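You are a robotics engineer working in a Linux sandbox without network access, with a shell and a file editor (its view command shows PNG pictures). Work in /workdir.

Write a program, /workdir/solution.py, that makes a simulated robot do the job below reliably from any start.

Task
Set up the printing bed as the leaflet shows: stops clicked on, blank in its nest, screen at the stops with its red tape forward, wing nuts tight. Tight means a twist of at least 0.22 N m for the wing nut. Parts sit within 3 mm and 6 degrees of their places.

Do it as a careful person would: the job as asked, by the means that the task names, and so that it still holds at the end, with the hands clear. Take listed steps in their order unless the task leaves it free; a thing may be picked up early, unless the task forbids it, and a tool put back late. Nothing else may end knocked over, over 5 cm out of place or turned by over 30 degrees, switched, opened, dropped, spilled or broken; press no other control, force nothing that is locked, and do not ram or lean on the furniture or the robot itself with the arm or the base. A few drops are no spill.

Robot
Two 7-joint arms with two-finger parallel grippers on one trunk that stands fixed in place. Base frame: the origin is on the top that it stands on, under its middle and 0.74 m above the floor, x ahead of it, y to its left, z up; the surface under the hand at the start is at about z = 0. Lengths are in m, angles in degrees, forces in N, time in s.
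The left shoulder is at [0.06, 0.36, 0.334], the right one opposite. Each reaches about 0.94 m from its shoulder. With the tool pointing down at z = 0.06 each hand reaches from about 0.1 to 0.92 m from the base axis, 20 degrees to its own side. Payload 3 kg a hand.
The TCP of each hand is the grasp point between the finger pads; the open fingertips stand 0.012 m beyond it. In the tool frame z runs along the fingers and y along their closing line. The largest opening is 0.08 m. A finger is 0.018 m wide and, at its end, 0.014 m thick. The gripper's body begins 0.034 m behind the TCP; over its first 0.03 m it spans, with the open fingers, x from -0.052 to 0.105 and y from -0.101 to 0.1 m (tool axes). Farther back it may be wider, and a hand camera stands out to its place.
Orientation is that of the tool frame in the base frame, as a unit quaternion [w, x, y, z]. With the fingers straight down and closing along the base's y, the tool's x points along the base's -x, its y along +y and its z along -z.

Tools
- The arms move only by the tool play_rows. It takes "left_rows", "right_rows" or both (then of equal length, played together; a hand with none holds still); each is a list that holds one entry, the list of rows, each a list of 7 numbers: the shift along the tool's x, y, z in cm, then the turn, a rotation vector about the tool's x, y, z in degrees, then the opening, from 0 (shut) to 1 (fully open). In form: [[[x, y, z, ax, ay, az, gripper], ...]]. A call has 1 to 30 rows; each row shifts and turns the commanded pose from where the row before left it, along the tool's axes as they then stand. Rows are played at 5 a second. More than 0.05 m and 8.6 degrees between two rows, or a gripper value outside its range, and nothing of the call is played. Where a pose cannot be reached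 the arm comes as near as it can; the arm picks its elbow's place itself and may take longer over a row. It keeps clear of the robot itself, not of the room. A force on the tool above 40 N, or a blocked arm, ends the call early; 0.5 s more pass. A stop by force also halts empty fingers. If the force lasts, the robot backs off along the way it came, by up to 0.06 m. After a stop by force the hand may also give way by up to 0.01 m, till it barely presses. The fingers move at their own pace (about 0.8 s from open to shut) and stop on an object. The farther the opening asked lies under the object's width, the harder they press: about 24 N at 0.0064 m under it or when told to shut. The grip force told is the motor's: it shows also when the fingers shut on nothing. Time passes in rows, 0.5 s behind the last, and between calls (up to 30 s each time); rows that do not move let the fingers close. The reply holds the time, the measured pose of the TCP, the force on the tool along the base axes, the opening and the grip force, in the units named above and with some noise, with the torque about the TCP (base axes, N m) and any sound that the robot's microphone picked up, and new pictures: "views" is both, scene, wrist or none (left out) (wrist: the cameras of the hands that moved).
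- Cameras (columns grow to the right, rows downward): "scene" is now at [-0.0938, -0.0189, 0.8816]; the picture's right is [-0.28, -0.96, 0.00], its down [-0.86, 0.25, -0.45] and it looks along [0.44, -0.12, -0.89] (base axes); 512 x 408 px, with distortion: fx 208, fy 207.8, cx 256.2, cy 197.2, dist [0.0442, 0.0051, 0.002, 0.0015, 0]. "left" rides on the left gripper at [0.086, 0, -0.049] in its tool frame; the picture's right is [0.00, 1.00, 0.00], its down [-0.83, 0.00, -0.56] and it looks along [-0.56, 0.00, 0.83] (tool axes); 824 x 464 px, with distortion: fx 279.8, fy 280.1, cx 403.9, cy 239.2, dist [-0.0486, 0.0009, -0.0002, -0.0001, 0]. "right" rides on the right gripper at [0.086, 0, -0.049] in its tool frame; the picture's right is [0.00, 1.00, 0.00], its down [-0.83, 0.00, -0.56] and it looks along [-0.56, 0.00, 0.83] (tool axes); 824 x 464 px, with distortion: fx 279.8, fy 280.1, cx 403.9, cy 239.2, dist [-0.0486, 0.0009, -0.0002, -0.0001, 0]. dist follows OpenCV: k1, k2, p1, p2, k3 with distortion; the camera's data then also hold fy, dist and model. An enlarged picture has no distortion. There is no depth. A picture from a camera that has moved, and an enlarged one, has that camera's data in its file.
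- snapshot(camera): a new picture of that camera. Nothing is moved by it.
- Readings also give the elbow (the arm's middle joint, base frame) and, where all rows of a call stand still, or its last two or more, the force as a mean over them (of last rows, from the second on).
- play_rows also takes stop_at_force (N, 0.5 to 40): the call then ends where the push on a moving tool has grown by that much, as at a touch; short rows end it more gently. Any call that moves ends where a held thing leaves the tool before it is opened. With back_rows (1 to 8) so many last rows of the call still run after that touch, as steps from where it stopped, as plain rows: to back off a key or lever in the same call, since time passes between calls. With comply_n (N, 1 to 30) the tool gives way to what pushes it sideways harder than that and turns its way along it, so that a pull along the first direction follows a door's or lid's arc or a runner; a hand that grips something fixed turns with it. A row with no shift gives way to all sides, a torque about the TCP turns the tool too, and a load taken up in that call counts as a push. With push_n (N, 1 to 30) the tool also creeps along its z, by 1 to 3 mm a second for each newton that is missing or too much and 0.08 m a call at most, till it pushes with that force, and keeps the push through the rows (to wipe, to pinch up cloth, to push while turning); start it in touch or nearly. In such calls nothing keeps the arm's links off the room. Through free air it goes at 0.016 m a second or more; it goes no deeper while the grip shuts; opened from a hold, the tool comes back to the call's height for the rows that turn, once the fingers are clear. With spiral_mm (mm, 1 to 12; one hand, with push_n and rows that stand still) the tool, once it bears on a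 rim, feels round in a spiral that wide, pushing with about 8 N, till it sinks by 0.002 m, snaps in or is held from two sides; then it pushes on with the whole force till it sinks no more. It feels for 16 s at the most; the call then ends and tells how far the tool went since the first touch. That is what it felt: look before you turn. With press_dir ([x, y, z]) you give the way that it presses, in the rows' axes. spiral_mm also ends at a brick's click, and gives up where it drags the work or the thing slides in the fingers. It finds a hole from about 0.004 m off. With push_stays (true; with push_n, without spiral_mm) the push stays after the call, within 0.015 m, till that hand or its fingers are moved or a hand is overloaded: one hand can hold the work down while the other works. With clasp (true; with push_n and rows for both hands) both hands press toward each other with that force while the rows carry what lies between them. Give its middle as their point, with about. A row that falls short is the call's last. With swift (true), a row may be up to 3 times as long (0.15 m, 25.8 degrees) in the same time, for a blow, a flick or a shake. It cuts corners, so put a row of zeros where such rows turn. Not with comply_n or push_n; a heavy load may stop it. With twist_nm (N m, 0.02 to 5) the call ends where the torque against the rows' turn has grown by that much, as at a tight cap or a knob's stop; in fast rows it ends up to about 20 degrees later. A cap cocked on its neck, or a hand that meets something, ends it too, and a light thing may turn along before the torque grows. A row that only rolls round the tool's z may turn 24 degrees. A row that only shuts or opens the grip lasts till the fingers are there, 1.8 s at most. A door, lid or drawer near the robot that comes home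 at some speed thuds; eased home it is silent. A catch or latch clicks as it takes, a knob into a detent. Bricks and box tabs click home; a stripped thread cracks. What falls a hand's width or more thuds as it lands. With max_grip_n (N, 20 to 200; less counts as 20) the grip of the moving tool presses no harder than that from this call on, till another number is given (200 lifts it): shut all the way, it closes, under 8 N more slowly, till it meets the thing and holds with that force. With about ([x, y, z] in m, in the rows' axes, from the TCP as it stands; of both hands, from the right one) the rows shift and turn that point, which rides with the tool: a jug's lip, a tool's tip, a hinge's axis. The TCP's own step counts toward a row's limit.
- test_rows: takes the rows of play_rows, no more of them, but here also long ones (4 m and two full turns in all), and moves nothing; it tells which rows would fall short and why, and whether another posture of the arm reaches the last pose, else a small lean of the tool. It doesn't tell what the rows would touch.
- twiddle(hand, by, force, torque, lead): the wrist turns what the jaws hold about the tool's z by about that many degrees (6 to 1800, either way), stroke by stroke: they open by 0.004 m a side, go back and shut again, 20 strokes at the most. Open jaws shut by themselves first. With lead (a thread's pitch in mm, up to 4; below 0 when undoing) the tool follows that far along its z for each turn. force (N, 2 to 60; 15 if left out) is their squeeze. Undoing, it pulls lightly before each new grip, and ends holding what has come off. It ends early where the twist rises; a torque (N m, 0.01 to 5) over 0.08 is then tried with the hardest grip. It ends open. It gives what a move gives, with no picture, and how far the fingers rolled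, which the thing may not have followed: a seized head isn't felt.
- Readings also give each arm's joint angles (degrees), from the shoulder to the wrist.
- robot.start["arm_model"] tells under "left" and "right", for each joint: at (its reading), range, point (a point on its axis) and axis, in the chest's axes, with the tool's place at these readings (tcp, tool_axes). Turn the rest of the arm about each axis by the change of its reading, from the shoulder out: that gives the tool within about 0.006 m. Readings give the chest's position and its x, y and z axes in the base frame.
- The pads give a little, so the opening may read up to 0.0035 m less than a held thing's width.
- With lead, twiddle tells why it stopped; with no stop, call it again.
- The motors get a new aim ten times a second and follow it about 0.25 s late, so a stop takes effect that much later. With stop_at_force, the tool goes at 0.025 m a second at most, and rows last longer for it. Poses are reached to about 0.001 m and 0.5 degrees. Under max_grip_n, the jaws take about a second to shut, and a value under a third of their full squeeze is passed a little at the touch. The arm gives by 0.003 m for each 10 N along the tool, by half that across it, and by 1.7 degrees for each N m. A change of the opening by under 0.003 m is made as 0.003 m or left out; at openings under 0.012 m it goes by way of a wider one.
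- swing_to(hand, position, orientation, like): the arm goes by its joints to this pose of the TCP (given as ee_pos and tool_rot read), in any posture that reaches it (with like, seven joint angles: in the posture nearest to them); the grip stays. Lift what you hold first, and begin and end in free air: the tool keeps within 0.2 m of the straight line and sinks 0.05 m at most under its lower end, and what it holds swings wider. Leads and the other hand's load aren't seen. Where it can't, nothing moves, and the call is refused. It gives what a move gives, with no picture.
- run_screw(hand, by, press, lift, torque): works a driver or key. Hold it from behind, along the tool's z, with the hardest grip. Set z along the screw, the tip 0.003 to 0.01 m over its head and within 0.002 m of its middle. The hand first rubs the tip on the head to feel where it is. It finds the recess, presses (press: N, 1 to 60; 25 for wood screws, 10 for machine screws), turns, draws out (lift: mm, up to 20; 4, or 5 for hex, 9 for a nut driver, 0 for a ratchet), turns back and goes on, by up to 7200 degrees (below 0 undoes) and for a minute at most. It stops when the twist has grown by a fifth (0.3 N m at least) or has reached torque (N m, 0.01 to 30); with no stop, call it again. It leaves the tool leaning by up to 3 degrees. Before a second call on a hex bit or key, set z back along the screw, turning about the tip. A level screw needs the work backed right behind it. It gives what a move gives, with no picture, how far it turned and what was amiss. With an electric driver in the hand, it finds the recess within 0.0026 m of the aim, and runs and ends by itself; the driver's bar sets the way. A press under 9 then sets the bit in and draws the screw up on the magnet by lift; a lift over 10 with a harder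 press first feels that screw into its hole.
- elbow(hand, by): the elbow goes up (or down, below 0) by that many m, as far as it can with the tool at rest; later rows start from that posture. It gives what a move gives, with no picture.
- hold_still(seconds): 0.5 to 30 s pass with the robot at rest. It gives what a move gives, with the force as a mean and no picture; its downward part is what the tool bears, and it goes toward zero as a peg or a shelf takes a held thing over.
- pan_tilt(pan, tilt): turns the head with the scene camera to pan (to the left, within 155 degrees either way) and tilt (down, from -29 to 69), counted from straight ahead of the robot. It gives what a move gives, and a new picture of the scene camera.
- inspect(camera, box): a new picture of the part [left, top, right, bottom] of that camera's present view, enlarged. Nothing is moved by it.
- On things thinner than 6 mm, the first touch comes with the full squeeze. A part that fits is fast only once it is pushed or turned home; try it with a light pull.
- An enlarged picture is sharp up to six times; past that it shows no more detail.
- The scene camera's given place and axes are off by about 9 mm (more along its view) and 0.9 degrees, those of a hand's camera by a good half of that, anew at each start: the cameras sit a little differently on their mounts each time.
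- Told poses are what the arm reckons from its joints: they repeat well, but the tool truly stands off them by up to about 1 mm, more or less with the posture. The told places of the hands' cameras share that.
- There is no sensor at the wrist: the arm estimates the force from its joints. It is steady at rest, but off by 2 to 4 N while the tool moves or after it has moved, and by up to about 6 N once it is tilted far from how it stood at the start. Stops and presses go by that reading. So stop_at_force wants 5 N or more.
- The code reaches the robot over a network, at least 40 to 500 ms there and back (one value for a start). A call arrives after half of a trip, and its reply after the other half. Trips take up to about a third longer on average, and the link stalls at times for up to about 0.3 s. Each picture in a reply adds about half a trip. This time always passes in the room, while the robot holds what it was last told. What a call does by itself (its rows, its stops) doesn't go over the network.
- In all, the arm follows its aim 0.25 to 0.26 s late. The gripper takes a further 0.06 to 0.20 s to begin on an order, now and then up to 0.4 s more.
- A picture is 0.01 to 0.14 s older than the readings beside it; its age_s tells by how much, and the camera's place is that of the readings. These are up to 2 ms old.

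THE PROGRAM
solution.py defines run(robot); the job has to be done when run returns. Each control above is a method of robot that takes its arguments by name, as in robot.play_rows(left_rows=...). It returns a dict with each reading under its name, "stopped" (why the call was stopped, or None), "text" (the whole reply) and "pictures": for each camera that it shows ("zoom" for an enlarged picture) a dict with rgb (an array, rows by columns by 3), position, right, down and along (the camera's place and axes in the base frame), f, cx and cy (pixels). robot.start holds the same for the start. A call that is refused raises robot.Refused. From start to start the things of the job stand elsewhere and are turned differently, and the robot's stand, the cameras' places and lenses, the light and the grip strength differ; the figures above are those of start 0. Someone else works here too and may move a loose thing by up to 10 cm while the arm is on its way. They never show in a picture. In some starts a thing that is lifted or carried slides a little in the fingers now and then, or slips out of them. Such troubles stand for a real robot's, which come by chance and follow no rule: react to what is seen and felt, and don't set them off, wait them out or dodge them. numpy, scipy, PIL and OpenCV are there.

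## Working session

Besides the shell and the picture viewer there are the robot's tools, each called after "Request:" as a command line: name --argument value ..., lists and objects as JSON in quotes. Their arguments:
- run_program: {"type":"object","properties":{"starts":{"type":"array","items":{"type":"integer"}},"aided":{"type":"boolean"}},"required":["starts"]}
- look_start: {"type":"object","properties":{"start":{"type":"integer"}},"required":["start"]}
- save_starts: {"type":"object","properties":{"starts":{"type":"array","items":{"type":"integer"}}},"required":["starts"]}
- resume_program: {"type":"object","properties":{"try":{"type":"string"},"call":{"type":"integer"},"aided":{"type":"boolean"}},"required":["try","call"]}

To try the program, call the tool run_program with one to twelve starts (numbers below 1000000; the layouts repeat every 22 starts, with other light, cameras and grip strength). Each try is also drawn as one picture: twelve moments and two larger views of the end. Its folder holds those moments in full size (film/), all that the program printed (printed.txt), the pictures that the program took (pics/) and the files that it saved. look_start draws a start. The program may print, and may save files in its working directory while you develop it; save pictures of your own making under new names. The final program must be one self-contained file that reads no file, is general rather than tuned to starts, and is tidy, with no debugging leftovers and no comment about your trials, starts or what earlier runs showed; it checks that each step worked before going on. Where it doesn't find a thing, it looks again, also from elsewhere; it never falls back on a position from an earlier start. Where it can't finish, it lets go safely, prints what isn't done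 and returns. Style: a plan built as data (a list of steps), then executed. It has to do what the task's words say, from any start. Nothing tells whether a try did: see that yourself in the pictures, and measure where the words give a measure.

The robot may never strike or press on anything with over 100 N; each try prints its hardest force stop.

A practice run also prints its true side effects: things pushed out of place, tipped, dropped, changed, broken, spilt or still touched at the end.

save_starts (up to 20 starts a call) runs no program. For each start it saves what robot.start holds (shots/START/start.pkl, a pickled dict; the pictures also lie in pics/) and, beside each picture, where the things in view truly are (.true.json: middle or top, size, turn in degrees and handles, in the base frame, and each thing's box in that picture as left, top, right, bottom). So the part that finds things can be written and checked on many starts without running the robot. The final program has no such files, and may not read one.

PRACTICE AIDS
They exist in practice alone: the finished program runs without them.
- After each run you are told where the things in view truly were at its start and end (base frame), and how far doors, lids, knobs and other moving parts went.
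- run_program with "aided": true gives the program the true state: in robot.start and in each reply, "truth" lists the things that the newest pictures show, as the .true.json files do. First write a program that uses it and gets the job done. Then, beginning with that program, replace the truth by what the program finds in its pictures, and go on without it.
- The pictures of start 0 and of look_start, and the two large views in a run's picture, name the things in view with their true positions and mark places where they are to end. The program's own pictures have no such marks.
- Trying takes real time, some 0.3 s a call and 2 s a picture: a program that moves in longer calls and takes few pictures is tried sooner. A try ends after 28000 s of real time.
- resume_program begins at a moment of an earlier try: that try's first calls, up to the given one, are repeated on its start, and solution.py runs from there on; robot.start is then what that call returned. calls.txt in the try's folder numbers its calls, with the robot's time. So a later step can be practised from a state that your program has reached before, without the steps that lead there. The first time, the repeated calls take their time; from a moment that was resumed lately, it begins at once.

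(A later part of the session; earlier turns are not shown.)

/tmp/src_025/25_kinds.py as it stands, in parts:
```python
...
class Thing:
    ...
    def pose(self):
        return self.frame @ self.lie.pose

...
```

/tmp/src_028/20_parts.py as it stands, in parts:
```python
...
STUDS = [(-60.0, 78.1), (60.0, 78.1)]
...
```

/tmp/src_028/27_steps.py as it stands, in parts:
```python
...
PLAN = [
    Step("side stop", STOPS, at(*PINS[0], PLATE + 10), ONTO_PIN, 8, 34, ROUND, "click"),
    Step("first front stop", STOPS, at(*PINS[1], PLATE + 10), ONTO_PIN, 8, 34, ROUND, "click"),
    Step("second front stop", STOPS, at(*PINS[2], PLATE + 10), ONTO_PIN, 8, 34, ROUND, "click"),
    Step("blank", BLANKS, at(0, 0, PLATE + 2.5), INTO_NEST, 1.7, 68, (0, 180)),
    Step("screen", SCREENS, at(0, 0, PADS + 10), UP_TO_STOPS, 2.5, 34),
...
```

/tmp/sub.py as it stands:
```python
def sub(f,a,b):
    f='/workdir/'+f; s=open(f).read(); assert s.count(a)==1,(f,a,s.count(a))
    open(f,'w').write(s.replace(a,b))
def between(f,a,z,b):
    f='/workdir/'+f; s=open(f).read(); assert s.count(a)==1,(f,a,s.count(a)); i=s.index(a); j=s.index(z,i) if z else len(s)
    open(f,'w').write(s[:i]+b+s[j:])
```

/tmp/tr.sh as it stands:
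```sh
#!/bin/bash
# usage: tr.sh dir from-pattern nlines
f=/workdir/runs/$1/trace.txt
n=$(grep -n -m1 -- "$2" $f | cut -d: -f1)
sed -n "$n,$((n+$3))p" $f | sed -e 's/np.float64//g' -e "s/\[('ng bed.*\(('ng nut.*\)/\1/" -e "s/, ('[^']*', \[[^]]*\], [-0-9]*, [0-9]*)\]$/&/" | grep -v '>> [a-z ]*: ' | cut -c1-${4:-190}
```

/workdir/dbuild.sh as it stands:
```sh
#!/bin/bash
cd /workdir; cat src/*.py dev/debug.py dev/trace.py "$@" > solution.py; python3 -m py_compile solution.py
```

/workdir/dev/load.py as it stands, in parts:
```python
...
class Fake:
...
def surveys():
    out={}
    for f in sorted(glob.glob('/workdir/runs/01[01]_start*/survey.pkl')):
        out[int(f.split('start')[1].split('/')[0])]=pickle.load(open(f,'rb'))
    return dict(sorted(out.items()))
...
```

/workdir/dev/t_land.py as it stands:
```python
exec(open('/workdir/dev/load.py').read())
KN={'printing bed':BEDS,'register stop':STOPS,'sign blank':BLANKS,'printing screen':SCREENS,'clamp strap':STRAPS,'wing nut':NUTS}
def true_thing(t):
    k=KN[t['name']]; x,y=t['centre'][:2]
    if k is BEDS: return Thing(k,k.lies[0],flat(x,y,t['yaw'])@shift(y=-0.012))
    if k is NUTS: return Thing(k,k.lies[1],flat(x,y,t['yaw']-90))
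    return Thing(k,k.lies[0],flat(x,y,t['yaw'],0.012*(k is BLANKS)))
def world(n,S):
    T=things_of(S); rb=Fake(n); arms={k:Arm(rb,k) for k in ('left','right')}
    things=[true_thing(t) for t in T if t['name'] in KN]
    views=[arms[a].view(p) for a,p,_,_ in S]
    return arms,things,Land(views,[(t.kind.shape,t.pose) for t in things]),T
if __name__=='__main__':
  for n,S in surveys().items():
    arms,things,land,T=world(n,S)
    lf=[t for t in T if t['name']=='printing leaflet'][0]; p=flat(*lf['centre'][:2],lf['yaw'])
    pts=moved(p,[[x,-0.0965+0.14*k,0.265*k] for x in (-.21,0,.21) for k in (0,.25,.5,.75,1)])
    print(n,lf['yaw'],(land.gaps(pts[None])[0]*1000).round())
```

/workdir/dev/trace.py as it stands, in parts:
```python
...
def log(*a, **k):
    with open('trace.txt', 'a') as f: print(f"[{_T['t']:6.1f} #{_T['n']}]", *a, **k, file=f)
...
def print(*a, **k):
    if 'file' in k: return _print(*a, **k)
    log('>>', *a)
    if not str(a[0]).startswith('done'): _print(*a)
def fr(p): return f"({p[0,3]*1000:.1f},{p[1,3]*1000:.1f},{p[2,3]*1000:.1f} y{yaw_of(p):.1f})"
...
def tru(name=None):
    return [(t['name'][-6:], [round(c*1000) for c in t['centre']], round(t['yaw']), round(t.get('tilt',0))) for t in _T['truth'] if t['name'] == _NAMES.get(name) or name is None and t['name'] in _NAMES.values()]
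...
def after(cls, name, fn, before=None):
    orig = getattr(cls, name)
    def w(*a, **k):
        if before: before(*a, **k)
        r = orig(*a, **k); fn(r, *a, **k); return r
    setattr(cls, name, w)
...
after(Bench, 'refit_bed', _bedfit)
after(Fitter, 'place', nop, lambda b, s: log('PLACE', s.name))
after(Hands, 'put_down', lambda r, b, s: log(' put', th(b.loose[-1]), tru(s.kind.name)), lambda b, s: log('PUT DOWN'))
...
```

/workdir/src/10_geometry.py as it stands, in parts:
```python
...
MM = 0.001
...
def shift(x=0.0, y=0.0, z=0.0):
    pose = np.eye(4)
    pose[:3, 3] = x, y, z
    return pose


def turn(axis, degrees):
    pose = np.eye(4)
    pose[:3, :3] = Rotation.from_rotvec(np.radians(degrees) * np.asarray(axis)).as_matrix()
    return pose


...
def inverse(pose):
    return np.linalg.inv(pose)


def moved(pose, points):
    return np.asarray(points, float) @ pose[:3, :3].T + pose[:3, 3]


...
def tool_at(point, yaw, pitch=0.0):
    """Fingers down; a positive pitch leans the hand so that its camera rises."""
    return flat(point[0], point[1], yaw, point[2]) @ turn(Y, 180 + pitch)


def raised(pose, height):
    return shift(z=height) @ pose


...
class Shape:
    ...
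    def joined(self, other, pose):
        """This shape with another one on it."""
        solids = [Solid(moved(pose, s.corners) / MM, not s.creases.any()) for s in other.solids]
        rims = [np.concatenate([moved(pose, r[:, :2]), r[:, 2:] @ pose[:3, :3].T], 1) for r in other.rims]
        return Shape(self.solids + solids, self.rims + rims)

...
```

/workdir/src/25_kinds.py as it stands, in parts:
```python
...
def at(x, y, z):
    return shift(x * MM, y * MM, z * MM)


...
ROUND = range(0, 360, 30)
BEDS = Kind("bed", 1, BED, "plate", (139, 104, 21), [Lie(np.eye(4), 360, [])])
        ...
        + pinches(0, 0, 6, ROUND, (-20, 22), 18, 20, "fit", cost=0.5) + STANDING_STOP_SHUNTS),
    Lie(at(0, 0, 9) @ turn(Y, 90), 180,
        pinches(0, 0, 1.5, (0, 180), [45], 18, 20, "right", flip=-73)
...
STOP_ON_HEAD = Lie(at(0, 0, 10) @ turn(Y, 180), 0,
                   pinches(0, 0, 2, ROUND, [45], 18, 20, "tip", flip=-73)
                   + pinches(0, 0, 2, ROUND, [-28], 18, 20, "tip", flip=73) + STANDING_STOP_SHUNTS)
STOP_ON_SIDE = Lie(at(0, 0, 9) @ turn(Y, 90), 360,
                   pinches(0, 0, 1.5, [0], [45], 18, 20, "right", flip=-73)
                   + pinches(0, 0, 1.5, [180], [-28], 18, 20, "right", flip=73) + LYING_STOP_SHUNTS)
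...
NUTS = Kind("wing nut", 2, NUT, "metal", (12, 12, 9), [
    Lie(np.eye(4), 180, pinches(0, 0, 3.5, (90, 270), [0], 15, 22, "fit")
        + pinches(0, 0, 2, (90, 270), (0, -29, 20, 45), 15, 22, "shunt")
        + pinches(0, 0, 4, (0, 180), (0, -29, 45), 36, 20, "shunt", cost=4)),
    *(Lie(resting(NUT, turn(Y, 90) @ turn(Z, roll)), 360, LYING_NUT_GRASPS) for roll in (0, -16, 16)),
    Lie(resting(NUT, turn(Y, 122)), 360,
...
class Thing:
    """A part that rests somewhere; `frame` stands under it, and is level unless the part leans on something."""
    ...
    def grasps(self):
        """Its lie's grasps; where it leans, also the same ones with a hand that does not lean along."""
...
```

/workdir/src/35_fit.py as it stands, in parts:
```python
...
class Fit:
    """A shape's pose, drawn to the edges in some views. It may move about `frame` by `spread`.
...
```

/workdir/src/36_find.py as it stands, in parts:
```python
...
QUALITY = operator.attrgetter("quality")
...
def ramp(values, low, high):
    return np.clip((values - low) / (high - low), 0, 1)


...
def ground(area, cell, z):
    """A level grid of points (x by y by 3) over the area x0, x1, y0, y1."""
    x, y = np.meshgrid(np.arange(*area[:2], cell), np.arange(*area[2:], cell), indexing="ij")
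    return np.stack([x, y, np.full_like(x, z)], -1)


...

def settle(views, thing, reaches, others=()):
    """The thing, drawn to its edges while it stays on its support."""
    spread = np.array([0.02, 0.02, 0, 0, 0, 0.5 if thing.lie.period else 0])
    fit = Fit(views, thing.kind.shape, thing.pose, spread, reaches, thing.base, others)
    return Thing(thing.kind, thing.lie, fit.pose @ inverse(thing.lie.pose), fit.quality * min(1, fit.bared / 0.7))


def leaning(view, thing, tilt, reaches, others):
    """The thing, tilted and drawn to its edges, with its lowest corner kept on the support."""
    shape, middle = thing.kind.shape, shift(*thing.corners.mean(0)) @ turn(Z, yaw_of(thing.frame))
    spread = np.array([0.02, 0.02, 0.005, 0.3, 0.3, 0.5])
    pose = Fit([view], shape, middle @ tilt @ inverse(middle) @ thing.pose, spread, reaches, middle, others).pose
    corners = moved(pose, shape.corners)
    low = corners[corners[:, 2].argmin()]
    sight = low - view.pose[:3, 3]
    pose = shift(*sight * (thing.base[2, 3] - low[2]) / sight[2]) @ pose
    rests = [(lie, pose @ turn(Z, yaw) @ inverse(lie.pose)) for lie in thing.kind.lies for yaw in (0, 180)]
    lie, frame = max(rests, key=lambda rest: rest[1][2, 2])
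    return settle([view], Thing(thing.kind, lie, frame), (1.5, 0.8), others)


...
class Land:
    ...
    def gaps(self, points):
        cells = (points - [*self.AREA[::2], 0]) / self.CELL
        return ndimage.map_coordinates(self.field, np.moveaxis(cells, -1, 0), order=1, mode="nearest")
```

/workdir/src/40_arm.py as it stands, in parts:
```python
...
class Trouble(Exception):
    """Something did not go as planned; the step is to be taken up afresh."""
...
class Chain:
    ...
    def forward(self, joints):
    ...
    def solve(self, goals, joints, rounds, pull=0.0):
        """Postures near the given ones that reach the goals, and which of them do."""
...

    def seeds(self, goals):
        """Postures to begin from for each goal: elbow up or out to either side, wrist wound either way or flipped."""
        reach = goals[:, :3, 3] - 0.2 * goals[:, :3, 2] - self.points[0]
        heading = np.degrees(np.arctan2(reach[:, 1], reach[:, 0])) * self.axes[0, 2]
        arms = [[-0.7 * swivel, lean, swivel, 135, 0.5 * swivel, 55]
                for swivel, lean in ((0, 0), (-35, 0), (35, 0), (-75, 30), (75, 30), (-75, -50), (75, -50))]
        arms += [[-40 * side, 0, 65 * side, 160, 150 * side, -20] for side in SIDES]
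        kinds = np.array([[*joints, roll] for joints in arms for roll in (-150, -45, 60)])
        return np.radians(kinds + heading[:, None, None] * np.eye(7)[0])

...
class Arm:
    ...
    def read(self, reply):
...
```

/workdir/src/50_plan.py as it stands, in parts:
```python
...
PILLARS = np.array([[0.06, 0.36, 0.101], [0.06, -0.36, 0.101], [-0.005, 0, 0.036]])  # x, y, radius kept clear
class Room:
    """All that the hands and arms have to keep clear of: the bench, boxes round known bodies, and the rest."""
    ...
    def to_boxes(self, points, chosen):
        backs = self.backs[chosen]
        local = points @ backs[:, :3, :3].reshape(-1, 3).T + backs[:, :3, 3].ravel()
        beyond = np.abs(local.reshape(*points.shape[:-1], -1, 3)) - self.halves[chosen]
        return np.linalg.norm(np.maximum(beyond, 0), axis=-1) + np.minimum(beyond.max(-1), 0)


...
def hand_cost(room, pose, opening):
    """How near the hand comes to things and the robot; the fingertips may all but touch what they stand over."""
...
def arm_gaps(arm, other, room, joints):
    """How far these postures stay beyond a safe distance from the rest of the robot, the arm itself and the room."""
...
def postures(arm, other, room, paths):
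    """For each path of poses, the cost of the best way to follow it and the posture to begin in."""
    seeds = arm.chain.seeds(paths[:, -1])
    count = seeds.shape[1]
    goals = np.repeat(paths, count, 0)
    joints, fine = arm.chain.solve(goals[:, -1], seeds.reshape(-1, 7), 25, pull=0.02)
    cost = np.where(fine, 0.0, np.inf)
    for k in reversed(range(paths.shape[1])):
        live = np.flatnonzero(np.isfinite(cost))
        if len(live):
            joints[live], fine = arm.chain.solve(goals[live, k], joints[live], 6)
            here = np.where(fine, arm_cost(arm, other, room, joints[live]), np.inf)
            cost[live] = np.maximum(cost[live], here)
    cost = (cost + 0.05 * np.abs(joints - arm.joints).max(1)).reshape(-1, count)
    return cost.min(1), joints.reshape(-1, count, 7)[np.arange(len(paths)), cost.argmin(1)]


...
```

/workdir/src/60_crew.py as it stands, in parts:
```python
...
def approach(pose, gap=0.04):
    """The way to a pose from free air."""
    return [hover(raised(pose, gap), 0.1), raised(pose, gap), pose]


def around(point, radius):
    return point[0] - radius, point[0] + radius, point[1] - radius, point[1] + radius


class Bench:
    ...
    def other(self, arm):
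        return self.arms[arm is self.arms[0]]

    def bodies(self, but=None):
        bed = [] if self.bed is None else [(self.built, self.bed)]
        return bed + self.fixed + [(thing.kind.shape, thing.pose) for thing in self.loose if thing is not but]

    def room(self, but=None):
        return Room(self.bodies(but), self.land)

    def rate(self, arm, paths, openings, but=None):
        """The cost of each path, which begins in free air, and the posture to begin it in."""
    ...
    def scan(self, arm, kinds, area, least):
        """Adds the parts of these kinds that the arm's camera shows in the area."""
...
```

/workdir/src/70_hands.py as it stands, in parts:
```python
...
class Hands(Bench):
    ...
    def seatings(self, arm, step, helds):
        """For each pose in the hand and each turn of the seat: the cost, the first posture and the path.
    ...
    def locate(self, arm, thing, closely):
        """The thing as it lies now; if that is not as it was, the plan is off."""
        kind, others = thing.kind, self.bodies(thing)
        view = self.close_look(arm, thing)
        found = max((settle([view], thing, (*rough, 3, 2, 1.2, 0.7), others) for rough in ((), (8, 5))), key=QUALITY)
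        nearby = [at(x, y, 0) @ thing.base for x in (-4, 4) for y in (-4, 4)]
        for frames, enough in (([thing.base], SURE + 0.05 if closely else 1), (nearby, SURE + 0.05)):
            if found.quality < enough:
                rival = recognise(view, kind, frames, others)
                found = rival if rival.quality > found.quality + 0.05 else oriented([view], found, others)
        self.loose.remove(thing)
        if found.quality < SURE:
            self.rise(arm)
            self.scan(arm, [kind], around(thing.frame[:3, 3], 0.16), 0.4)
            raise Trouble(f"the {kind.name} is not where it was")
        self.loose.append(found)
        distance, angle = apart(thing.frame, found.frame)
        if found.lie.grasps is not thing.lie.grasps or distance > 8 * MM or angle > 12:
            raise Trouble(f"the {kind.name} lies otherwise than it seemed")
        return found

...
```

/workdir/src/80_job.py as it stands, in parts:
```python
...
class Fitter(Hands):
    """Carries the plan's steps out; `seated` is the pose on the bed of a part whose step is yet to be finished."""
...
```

View /tmp/m.png

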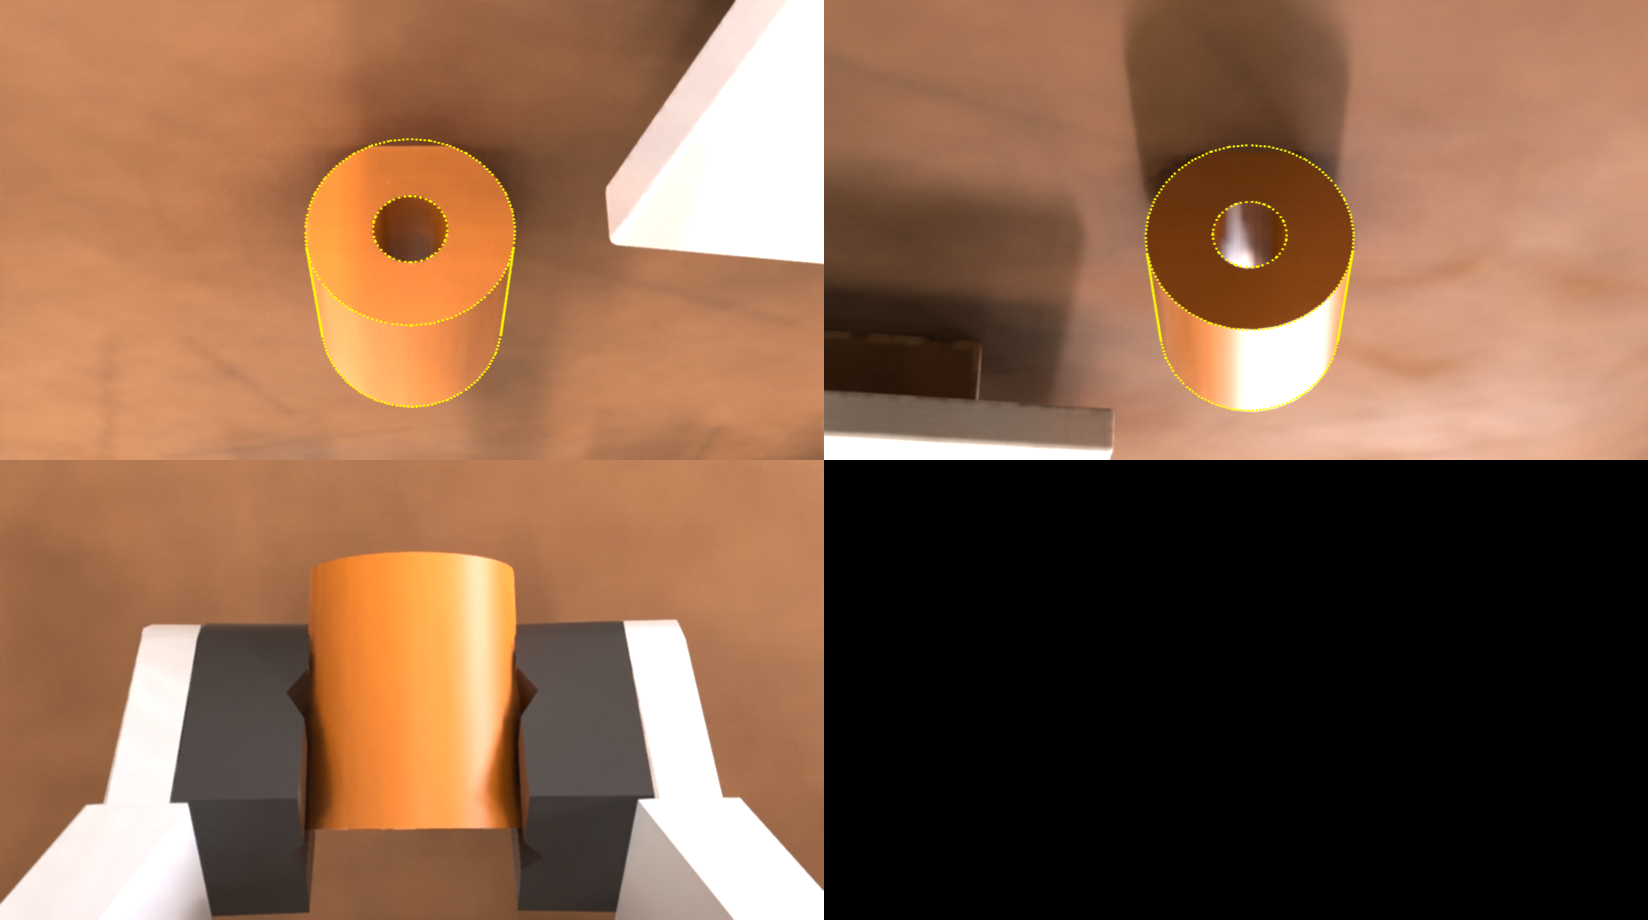

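```bash
cd /workdir; cat > /tmp/e.py <<'E'
import sys; sys.path.insert(0,'/tmp')
from sub import *
F='src/36_find.py'
between(F,'def settle(','def leaning(','''def settle(views, thing, reaches, others=(), give=0.0):
    """The thing, drawn to its edges while it stays on its support, or seems to within about `give`."""
    spread = np.array([0.02, 0.02, give, 0, 0, 0.5 if thing.lie.period else 0])
    fit = Fit(views, thing.kind.shape, thing.pose, spread, reaches, thing.base, others)
    sunk = (thing.pose - fit.pose)[2, 3]
    quality = fit.quality * min(1, fit.bared / 0.7) * ramp(abs(sunk), 4 * MM, 2 * MM)
    return Thing(thing.kind, thing.lie, raised(fit.pose, sunk) @ inverse(thing.lie.pose), quality)


def as_known(found, known):
    """A thing as it was found; a stop that rests much as it did keeps what was known about its ends."""
    if known.lie is STOP_ON_HEAD or known.lie is STOP_ON_SIDE:
        for yaw in (0, 180):
            twin = Thing(known.kind, known.lie, found.frame @ turn(Z, yaw), found.quality)
            axis = twin.pose[:3, 2]
            if abs(axis @ found.pose[:3, 2]) > 0.9 and axis @ known.pose[:3, 2] > 0.5:
                return twin
    return found


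''')
import re
s=open('/workdir/src/25_kinds.py').read().replace('at(0, 0, 9) @ turn(Y, 90)','at(0, 0, 8.3) @ turn(Y, 90)'); open('/workdir/src/25_kinds.py','w').write(s)
H='src/70_hands.py'
sub(H,'''        found = max((settle([view], thing, (*rough, 3, 2, 1.2, 0.7), others) for rough in ((), (8, 5))), key=QUALITY)
''','''        found = max((settle([view], thing, (*rough, 3, 2, 1.2, 0.7), others, give)
                     for rough in ((), (8, 5)) for give in (0, 0.5 * MM)), key=QUALITY)
''')
sub(H,'''            self.scan(arm, [kind], around(thing.frame[:3, 3], 0.16), 0.4)
            raise Trouble(f"the {kind.name} is not where it was")
        self.loose.append(found)
''','''            count = len(self.loose)
            self.scan(arm, [kind], around(thing.frame[:3, 3], 0.16), 0.4)
            self.loose[count:] = [as_known(other, thing) for other in self.loose[count:]]
            raise Trouble(f"the {kind.name} is not where it was")
        found = as_known(found, thing)
        self.loose.append(found)
''')
E
python3 /tmp/e.py; cat > /tmp/t.py <<'E'
__name__='x'
exec(open('/workdir/dev/t_land.py').read())
Ss=surveys(); n=5
rb=Fake(n); b=Fitter(rb); b.skilled=b.arms[:1]
arms,things,land,T=world(n,Ss[n])
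b.land=land; b.bed=[t for t in things if t.kind is BEDS][0].frame; b.loose=[t for t in things if t.kind is not BEDS]
self=b
studs = moved(self.bed, np.array([(*stud, 0) for stud in STUDS]) * MM)
away = min((stud[:2] - pillar[:2] for stud in studs for pillar in PILLARS), key=np.linalg.norm)
pull = shift(*away / np.linalg.norm(away) * 0.03)
plate = moved(pull @ self.bed, ground((-0.139, 0.14, -0.092, 0.117), 4 * MM, 6 * MM))
print(away,Room(self.bodies()[1:], self.land).gaps(plate).min(), Room(self.bodies()[1:]).gaps(plate).min(), land.gaps(plate).min())
for t in b.loose: print(t.kind.name,Room([(t.kind.shape,t.pose)]).to_boxes(plate,slice(1,None)).min())
paths = [approach(self.bed @ tool_at((x * MM, 88.4 * MM, 38 * MM), yaw)) for x in (-20, 0, 20) for yaw in (0, 180)]
print(self.rate(b.arms[0],paths,0.07)[0],[hand_cost(b.room(),p[-1],0.07) for p in paths])
E
python3 /tmp/t.py
```

```text
[0.191 0.083] 0.006000000000000005 0.006000000000000005 0.07047941076766509
blank 0.08399443379781674
screen 0.16867405662279547
strap 0.16023566377680698
strap 0.14370796704621097
stop 0.05765565835199884
stop 0.09725939937955612
stop 0.23241402485265406
wing nut 0.07038682405094734
wing nut 0.1707567534490603
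[inf inf inf inf inf inf] [0.8404664307844701, 1.4514197336898957, 1.3058128606274069, 1.3068966557721577, 1.451349017895398, 0.8520420903021475]
```

```bash
cd /workdir; cat >> /tmp/t.py <<'E'
paths = [approach(self.bed @ tool_at((x * MM, 88.4 * MM, 38 * MM), yaw, p)) for x in (-95, -20, 20,95) for yaw in (0, 180) for p in (0,20,-20)]
print(self.rate(b.arms[0],paths,0.07)[0].reshape(-1,6))
for d in (0,10,20,30,40):
    b.bed=shift(*away / np.linalg.norm(away) * d*MM)@[t for t in things if t.kind is BEDS][0].frame
    out=[]
    for hr in (0.1,0.035):
        nut=b.bed@PLAN[-1].seat@at(0,0,8); 
        stations = (1.4 * hr, 180), (0, 180), (0, 215), (0, 120), (0, 60), (0, 0)
        paths = [[tool_at(nut[:3, 3] + (self.NUT_GRIP + height) * Z, yaw + back) for height, back in stations] for yaw in ROUND]
        b.headroom=hr
        lie=NUTS.lies[0]
        out.append((b.rate(b.arms[0],paths,0.048)[0].min().round(1), b.seatings(b.arms[0],PLAN[-1],[inverse(g.tool)@lie.pose for g in lie.grasps[:2]])[0].min().round(1)))
    print(d,out)
E
python3 /tmp/t.py | tail -9
```

```text
[[   inf    inf    inf    inf    inf    inf]
 [   inf 22.289  7.326    inf    inf    inf]
 [   inf    inf    inf    inf 14.12     inf]
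 [   inf    inf    inf    inf    inf    inf]]
0 [(np.float64(inf), np.float64(inf)), (np.float64(inf), np.float64(12.6))]
10 [(np.float64(inf), np.float64(inf)), (np.float64(inf), np.float64(11.5))]
20 [(np.float64(inf), np.float64(inf)), (np.float64(inf), np.float64(10.6))]
30 [(np.float64(inf), np.float64(inf)), (np.float64(inf), np.float64(10.0))]
40 [(np.float64(inf), np.float64(inf)), (np.float64(inf), np.float64(9.6))]
```

```bash
cd /workdir; cat > /tmp/t2.py <<'E'
__name__='x'
exec(open('/workdir/dev/t_land.py').read())
Ss=surveys(); n=5
rb=Fake(n); self=b=Fitter(rb); b.skilled=b.arms[:1]
arms,things,land,T=world(n,Ss[n])
b.land=land; bed0=b.bed=[t for t in things if t.kind is BEDS][0].frame; b.loose=[]
for s in PLAN[:-1]: b.built=b.built.joined(s.kind.shape,s.seat)
print(np.degrees(b.arms[0].chain.low),np.degrees(b.arms[0].chain.high))
for dx,dy in ((0,0),(27,12),(40,0),(0,-40),(28,-28),(60,25)):
    b.bed=at(dx,dy,0)@bed0
    nut=b.bed@PLAN[-1].seat@at(0,0,8)
    for arm in b.arms:
      for h in (0,0.05):
        paths=[[tool_at(nut[:3, 3] + (self.NUT_GRIP+h) * Z, yaw)] for yaw in ROUND]
        c,j=b.rate(arm,paths,0.048)
        print((dx,dy),arm.name[0],h,c.round(0), np.degrees(j[c.argmin()]).round())
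E
python3 /tmp/t2.py
```

```text
[-164.  -99. -164.    6. -164.  -33. -209.] [164.  99. 164. 174. 164. 179. 119.]
(0, 0) l 0 [14. inf 10. 13. 14. 11. 10. 10. 10. 14. 14. 11.] [  23.    9.  -57.  161. -151.  -16.   -2.]
(0, 0) l 0.05 [inf inf 13. inf inf inf inf inf inf inf inf inf] [  80.   14. -114.  161. -151.  -27. -181.]
(0, 0) r 0 [inf inf inf inf inf inf inf inf inf inf inf inf] [  64.   83.   48.   28.  -49.   76. -206.]
(0, 0) r 0.05 [inf inf inf inf inf inf inf inf inf inf inf inf] [  64.   79.   50.   29.  -48.   80. -206.]
(27, 12) l 0 [9. 9. 8. 8. 8. 8. 8. 8. 8. 8. 9. 9.] [  21.   13.  -56.  157. -144.  -19.   -8.]
(27, 12) l 0.05 [inf inf inf inf inf inf inf inf inf inf inf 11.] [-110.   13.   96.  156.  152.  -28. -199.]
(27, 12) r 0 [inf inf inf inf inf inf inf inf inf inf inf inf] [  60.   80.   44.   36.  -44.   72. -206.]
(27, 12) r 0.05 [inf inf inf inf inf inf inf inf inf inf inf inf] [  62.   78.   45.   31.  -44.   78. -206.]
(40, 0) l 0 [8. 8. 8. 8. 8. 8. 8. 8. 8. 8. 8. 8.] [  25.   15.  -56.  156. -142.  -20.   -6.]
(40, 0) l 0.05 [11. 11. 11. 11. 11. 11. 11. 11. 11. 11. 11. 11.] [  60.    9.  -86.  154. -160.  -27.  -14.]
(40, 0) r 0 [inf inf inf inf inf inf inf inf inf inf inf inf] [  59.   81.   46.   34.  -46.   74. -206.]
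(40, 0) r 0.05 [inf inf inf inf inf inf inf inf inf inf inf inf] [  60.   77.   46.   33.  -45.   77. -206.]
(0, -40) l 0 [inf inf 13. inf inf 12. 12. 12. 13. inf inf 13.] [-60.   7.  56. 163. 156. -15.  19.]
(0, -40) l 0.05 [inf inf inf inf inf inf inf inf 16. inf inf inf] [-122.   15.  121.  164.  151.  -27.   86.]
(0, -40) r 0 [inf inf  1. inf inf  1.  1.  1.  1. inf inf  3.] [ 61.  69.  30.  52. -31.  66. -94.]
(0, -40) r 0.05 [inf inf  1. inf inf  1.  1.  1.  1. inf inf  2.] [ 60.  64.  31.  53. -29.  69. -94.]
(28, -28) l 0 [10. 10.  9.  9.  9.  9.  9.  9.  9.  9.  9.  9.] [  29.   11.  -53.  158. -149.  -17.  -23.]
(28, -28) l 0.05 [inf inf inf inf inf inf inf inf 12. inf inf inf] [-111.    9.  104.  157.  160.  -26.   71.]
(28, -28) r 0 [ 3.  3.  2.  3.  2.  2.  2.  2.  2.  3. inf  3.] [ 65.  83.  39.  26. -40.  77. -99.]
(28, -28) r 0.05 [ 2.  2.  1.  2.  1.  1.  1.  1.  1.  2. inf  3.] [ 63.  76.  38.  31. -37.  79. -68.]
(60, 25) l 0 [8. 8. 7. 7. 7. 7. 7. 7. 7. 8. 8. 8.] [-65.  18.  52. 151. 141. -23. -68.]
(60, 25) l 0.05 [10. 10. 10. 10. 10. 10. 10. 10. 10. 10. 10. 11.] [-89.  13.  74. 149. 154. -30. -23.]
(60, 25) r 0 [inf inf inf inf inf inf inf inf inf inf inf inf] [  56.   74.   38.   47.  -39.   66. -206.]
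(60, 25) r 0.05 [inf inf inf inf inf inf inf inf inf inf inf inf] [  65.   82.   41.   21.  -41.   80. -206.]
```

```bash
cd /workdir; cat > /tmp/t2.py <<'E'
__name__='x'
exec(open('/workdir/dev/t_land.py').read())
Ss=surveys(); n=5
rb=Fake(n); self=b=Fitter(rb); b.skilled=b.arms[:1]
arms,things,land,T=world(n,Ss[n])
b.land=land; bed0=b.bed=[t for t in things if t.kind is BEDS][0].frame; b.loose=[t for t in things if t.kind is not BEDS]
paths = [approach(self.bed @ tool_at((x * MM, 88.4 * MM, 38 * MM), yaw, p)) for x in (-95, -20,0, 20,95) for yaw in (0, 180) for p in (0,20,-20,35,-29)]
print(self.rate(b.arms[0],paths,0.07)[0].reshape(-1,10).round(1))
b.loose=[]
for s in PLAN[:-1]: b.built=b.built.joined(s.kind.shape,s.seat)
for dx,dy in ((0,0),(22,10),(27,12),(32,14),(35,0)):
    b.bed=at(dx,dy,0)@bed0
    nut=b.bed@PLAN[-1].seat@at(0,0,8)
    out=[]
    for h in (0.025,0.03,0.035,0.04):
        stations = (h, 180), (0, 180), (0, 215), (0, 120), (0, 60), (0, 0)
        paths = [[tool_at(nut[:3, 3] + (self.NUT_GRIP + height) * Z, yaw + back) for height, back in stations] for yaw in ROUND]
        c=b.rate(b.arms[0],paths,0.048)[0]
        out.append((np.isfinite(c).sum(),c.min().round(1)))
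    print(dx,dy,np.array(out).ravel())
E
python3 /tmp/t2.py;  /tmp/tr.sh 030_start5 "PLACE second wing" 40 170 | grep -v held
```

```text
[[ inf  inf  inf  inf  3.   inf  inf  inf  inf  inf]
 [ inf 22.3  7.3  inf  inf  inf  inf  inf  inf  inf]
 [ inf  inf  8.2  inf  inf  inf  inf 23.3  inf  inf]
 [ inf  inf  inf  inf  inf  inf 14.1  inf  inf  inf]
 [ inf  inf  inf  inf  inf  inf  inf  inf  inf  inf]]
0 0 [ 0. inf  0. inf  0. inf  0. inf]
22 10 [ 0. inf  0. inf  0. inf  0. inf]
27 12 [ 0. inf  0. inf  0. inf  0. inf]
32 14 [ 0. inf  0. inf  0. inf  0. inf]
35 0 [ 0. inf  0. inf  0. inf  0. inf]
[ 840.6 #602] PLACE second wing nut
[ 840.6 #603] REFUSED swing_to it found no way there; nothing moved
[ 840.6 #603]  swing left False (243.4,444.9,129.4 y75.9 p-1) [-44   4   2 141   0  35 -83] off plan 158.0
[ 844.8 #604]  swing left True (441.2,593.9,138.9 y-158.9 p-19) [  17    6  -54  151  -80    6 -120] off plan 3.0
[ 844.8 #605] REFUSED swing_to it found no way there; nothing moved
[ 844.8 #605]  swing left False (243.4,444.9,129.4 y75.9 p-1) [  17    6  -54  151  -80    6 -120] off plan 79.0
[ 844.8 #606] REFUSED swing_to it found no way there; nothing moved
[ 844.8 #606]  swing left False (376.6,491.2,120.7 y135.2 p-4) [  17    6  -54  151  -80    6 -120] off plan 39.0
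[ 846.7 #607]  swing left True (420.1,540.1,128.3 y168.1 p-12) [  34    6  -71  154  -98   -2 -131] off plan 1.0
[ 848.1 #608]  swing left True (376.6,491.2,120.7 y135.2 p-4) [  50    8  -86  155 -122  -10 -136] off plan 3.0
[ 850.3 #609]  swing left True (243.4,444.9,129.4 y75.9 p-1) [  82   11 -116  162 -157  -26 -160] off plan 3.0
[ 851.7 #613]   bed q0.52 b0.97 (322.9,507.4,-0.2 y164.8) [-1.37 -2.06 -0.23] [ 0.22 -0.46 -0.67]
[ 854.6 #616]   bed q0.50 b0.95 (323.4,507.2,-0.2 y164.8) [-0.53  0.11 -0.25] [ 0.01 -0.51 -0.03]
[ 857.3 #619]   bed q0.50 b0.93 (323.5,507.0,-0.1 y164.8) [-0.09  0.12 -0.05] [ 0.05 -0.51 -0.03]
[ 866.8 #627]   lower True [-0.13  0.66 -1.37] [-0.16 -0.14  0.4 ] F [-5.4 -2.4  6.9] [  30   12  -68  163 -142  -17 -173]
[ 875.0 #631]  swing left True (595.3,604.9,334.9 y-112.9 p-55) [ 50  -4 -67 130 -81  45 -74] off plan 2.0
[ 877.8 #632]  swing left True (380.0,359.8,600.0 y-0.0 p-20) [ -3 -23   2 100   0 123  -1] off plan 0.0
[ 877.8 #632] >> END real 1561
```

```bash
cd /workdir; cat > /tmp/t2.py <<'E'
__name__='x'
exec(open('/workdir/dev/t_land.py').read())
Ss=surveys(); n=5
rb=Fake(n); self=b=Fitter(rb); b.skilled=b.arms[:1]
arms,things,land,T=world(n,Ss[n])
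b.land=land; bed0=b.bed=[t for t in things if t.kind is BEDS][0].frame; b.loose=[]
for s in PLAN[:-1]: b.built=b.built.joined(s.kind.shape,s.seat)
for ai,dx,dy in ((0,0,0),(0,32,14),(1,0,0),(1,25,-25)):
    arm=b.arms[ai]
    b.bed=at(dx,dy,0)@bed0
    nut=b.bed@PLAN[-1].seat@at(0,0,8); room=b.room()
    print(arm.name,dx,dy,nut[:3,3],[round(hand_cost(room,tool_at(nut[:3, 3] + self.NUT_GRIP * Z, y),0.048),1) for y in ROUND])
    g=tool_at(nut[:3, 3] + self.NUT_GRIP * Z, 0)[None]
    seeds=arm.chain.seeds(g)[0]
    j,ok=arm.chain.solve(np.repeat(g,len(seeds),0),seeds,25,pull=0.02)
    for q in j[ok][::2]:
        Q=np.tile(q,(11,1)); Q[:,6]=np.radians(np.arange(-200,120,30))
        G=(arm_gaps(arm,b.other(arm),room,Q)*1000).round().astype(int)
        print(np.degrees(q).round().astype(int),'robot',G[:,0].min(),'room',G[:,2].min(),'self',G[:,1])
E
python3 /tmp/t2.py
```

```text
left 0 0 [0.251 0.443 0.066] [3.1, inf, 0.2, 3.1, 3.1, 0.5, 0.0, 0.0, 0.0, 3.1, 3.1, 0.5]
[  46   20  -87  168 -117  -23   79] robot 209 room 80 self [30 30 30 30 30 30 30 30 30 30 27]
[ -76   10   64  162  146  -16 -159] robot 278 room 79 self [41 43 27 41 43 30 40 43 43 43 43]
left 32 14 [0.283 0.457 0.066] [0.1, 0.1, 0.0, 0.0, 0.0, 0.0, 0.0, 0.0, 0.0, 0.0, 0.0, 0.0]
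[  32   19  -70  159 -129  -23   95] robot 234 room 80 self [74 69 66 74 74 74 74 69 66 74 67]
[ -88   25   79  162  116  -28 -129] robot 306 room 80 self [64 68 68 60 68 68 64 68 68 68 68]
right 0 0 [0.251 0.443 0.066] [3.1, inf, 0.2, 3.1, 3.1, 0.5, 0.0, 0.0, 0.0, 3.1, 3.1, 0.5]
right 25 -25 [0.276 0.418 0.066] [0.8, 0.8, 0.0, 0.4, 0.4, 0.0, 0.0, 0.0, 0.0, 0.4, 0.4, 0.0]
```

```bash
cd /workdir; cat > /tmp/e.py <<'E'
import sys; sys.path.insert(0,'/tmp')
from sub import *
sub('src/40_arm.py','''    def seeds(self''','''    def rolled(self, goals, joints):
        """The postures with the last joint alone turned toward the goals."""
        tool, _, axes = self.forward(joints)
        twist = Rotation.from_matrix(goals[:, :3, :3] @ tool[:, :3, :3].transpose(0, 2, 1)).as_rotvec()
        return joints + (twist * axes[:, 6]).sum(1)[:, None] * np.eye(7)[6]

    def seeds(self''')
sub('src/50_plan.py','''            joints[live], fine = arm.chain.solve(goals[live, k], joints[live], 6)
''','''            joints[live], fine = arm.chain.solve(goals[live, k], arm.chain.rolled(goals[live, k], joints[live]), 6)
''')
E
python3 /tmp/e.py; cat > /tmp/t2.py <<'E'
__name__='x'
exec(open('/workdir/dev/t_land.py').read())
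Ss=surveys(); n=5
rb=Fake(n); self=b=Fitter(rb); b.skilled=b.arms[:1]
arms,things,land,T=world(n,Ss[n])
b.land=land; bed0=b.bed=[t for t in things if t.kind is BEDS][0].frame; b.loose=[]
for s in PLAN[:-1]: b.built=b.built.joined(s.kind.shape,s.seat)
for dx,dy in ((0,0),(22,10),(27,12),(32,14),(35,0)):
    b.bed=at(dx,dy,0)@bed0
    nut=b.bed@PLAN[-1].seat@at(0,0,8)
    out=[]
    for h in (0.025,0.03,0.035,0.04,0.05):
        stations = (h, 180), (0, 180), (0, 215), (0, 120), (0, 60), (0, 0)
        paths = [[tool_at(nut[:3, 3] + (self.NUT_GRIP + height) * Z, yaw + back) for height, back in stations] for yaw in ROUND]
        c=b.rate(b.arms[0],paths,0.048)[0]
        out.append((np.isfinite(c).sum(),c.min().round(1)))
    print(dx,dy,np.array(out).ravel())
E
python3 /tmp/t2.py
```

```text
0 0 [ 3.  17.   3.  17.   3.  17.   3.  17.   5.  16.2]
22 10 [ 8.   9.4  8.   9.6  8.   9.8  8.  10.1  8.  10.6]
27 12 [ 8.   9.1  8.   9.2  8.   9.5  8.   9.7  7.  10.3]
32 14 [ 8.   8.8  8.   9.   8.   9.2  8.   9.4  7.  10. ]
35 0 [ 8.   8.9  8.   9.1  8.   9.3  8.   9.6  7.  10.1]
```

```bash
cd /workdir; cat > /tmp/e.py <<'E'
import sys; sys.path.insert(0,'/tmp')
from sub import *
sub('src/80_job.py','''        paths = [approach(self.bed @ tool_at((x * MM, 88.4 * MM, 38 * MM), yaw)) for x in (-20, 0, 20) for yaw in (0, 180)]
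''','''        paths = [approach(self.bed @ tool_at((x * MM, 88.4 * MM, 39 * MM), yaw, pitch))
                 for x in (-20, 0, 20) for yaw in (0, 180) for pitch in (0, -20, 20)]
''')
sub('dev/trace.py',"after(Fitter, 'place', nop","after(Fitter, 'make_room', lambda r, b: log('ROOM', fr(b.bed), tru('bed')))\nafter(Fitter, 'place', nop")
E
python3 /tmp/e.py; python3 dev/t_job.py 0 2 5 9 15 19 2>&1 | cut -c1-330; ./dbuild.sh
```

```text
 0: sstop l f 0.5 | fstop l f 1.8 | sstop l f 2.1 | bblan r f 2.5 | sscre l f 6.9 | fstra l f 1.1 | sstra l f 1.9 | fnut l s 7.4 put 1.6 l r 4.7 put 1.3 r f 0.8 | snut l s 8.0 put 1.6 l r 4.7 put 1.3 l f 1.3 | 
 2: sstop l f 0.5 | fstop l f 1.7 | sstop r f 1.6 | bblan r f 2.3 | sscre r f 2.9 | fstra l f 1.7 | sstra l s 7.4 put 1.5 r f 1.1 | fnut l r 5.5 put 2.0 l f 1.2 | snut l s 22.9 put 1.9 l r 4.9 put 1.3 r f 0.7 | 
 5: sstop l f 1.5 | fstop l f 1.3 | sstop l f 1.6 | bblan l f 2.8 | sscre l f 2.9 | fstra l f 4.2 | sstra l s 7.1 put 1.1 l f 2.0 | fnut r r 5.0 put 1.3 l f 0.7 | LOW snut r s 10.2 put 1.1LOW  l r 4.8 put 1.3LOW  l f 0.9 | 
 9: sstop r f 0.3 | fstop r f 0.3 | sstop r f 0.9 | bblan r f 1.1 | sscre l f 3.4 | fstra r f 1.7 | sstra l f 2.9 | fnut l r 11.2 put 1.3 l f 0.7 | snut l s 21.6 put 1.9 r r 4.8 put 1.2 l f 1.5 | 
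 15: sstop l f 0.5 | fstop l f 0.7 | sstop l f 1.7 | bblan l f 3.8 | sscre r f 3.5 | fstra l f 1.2 | sstra l f 1.6 | fnut l s 9.9 put 1.7 r r 4.8 put 1.2 l f 1.4 | snut l s 10.6 put 1.1 l r 4.8 put 1.3 l f 1.3 | 
 19: sstop l f 1.3 | fstop l f 1.5 | sstop l f 1.7 | bblan r f 4.6 | sscre r s 7.5 put 0.6 l f 1.7 | fstra l f 1.6 | sstra l f 3.4 | fnut l s 9.3 put 1.2 r r 4.8 put 1.2 l f 0.9 | snut r s 11.8 put 2.2 l r 5.8 put 1.3 l f 0.7 | 
```

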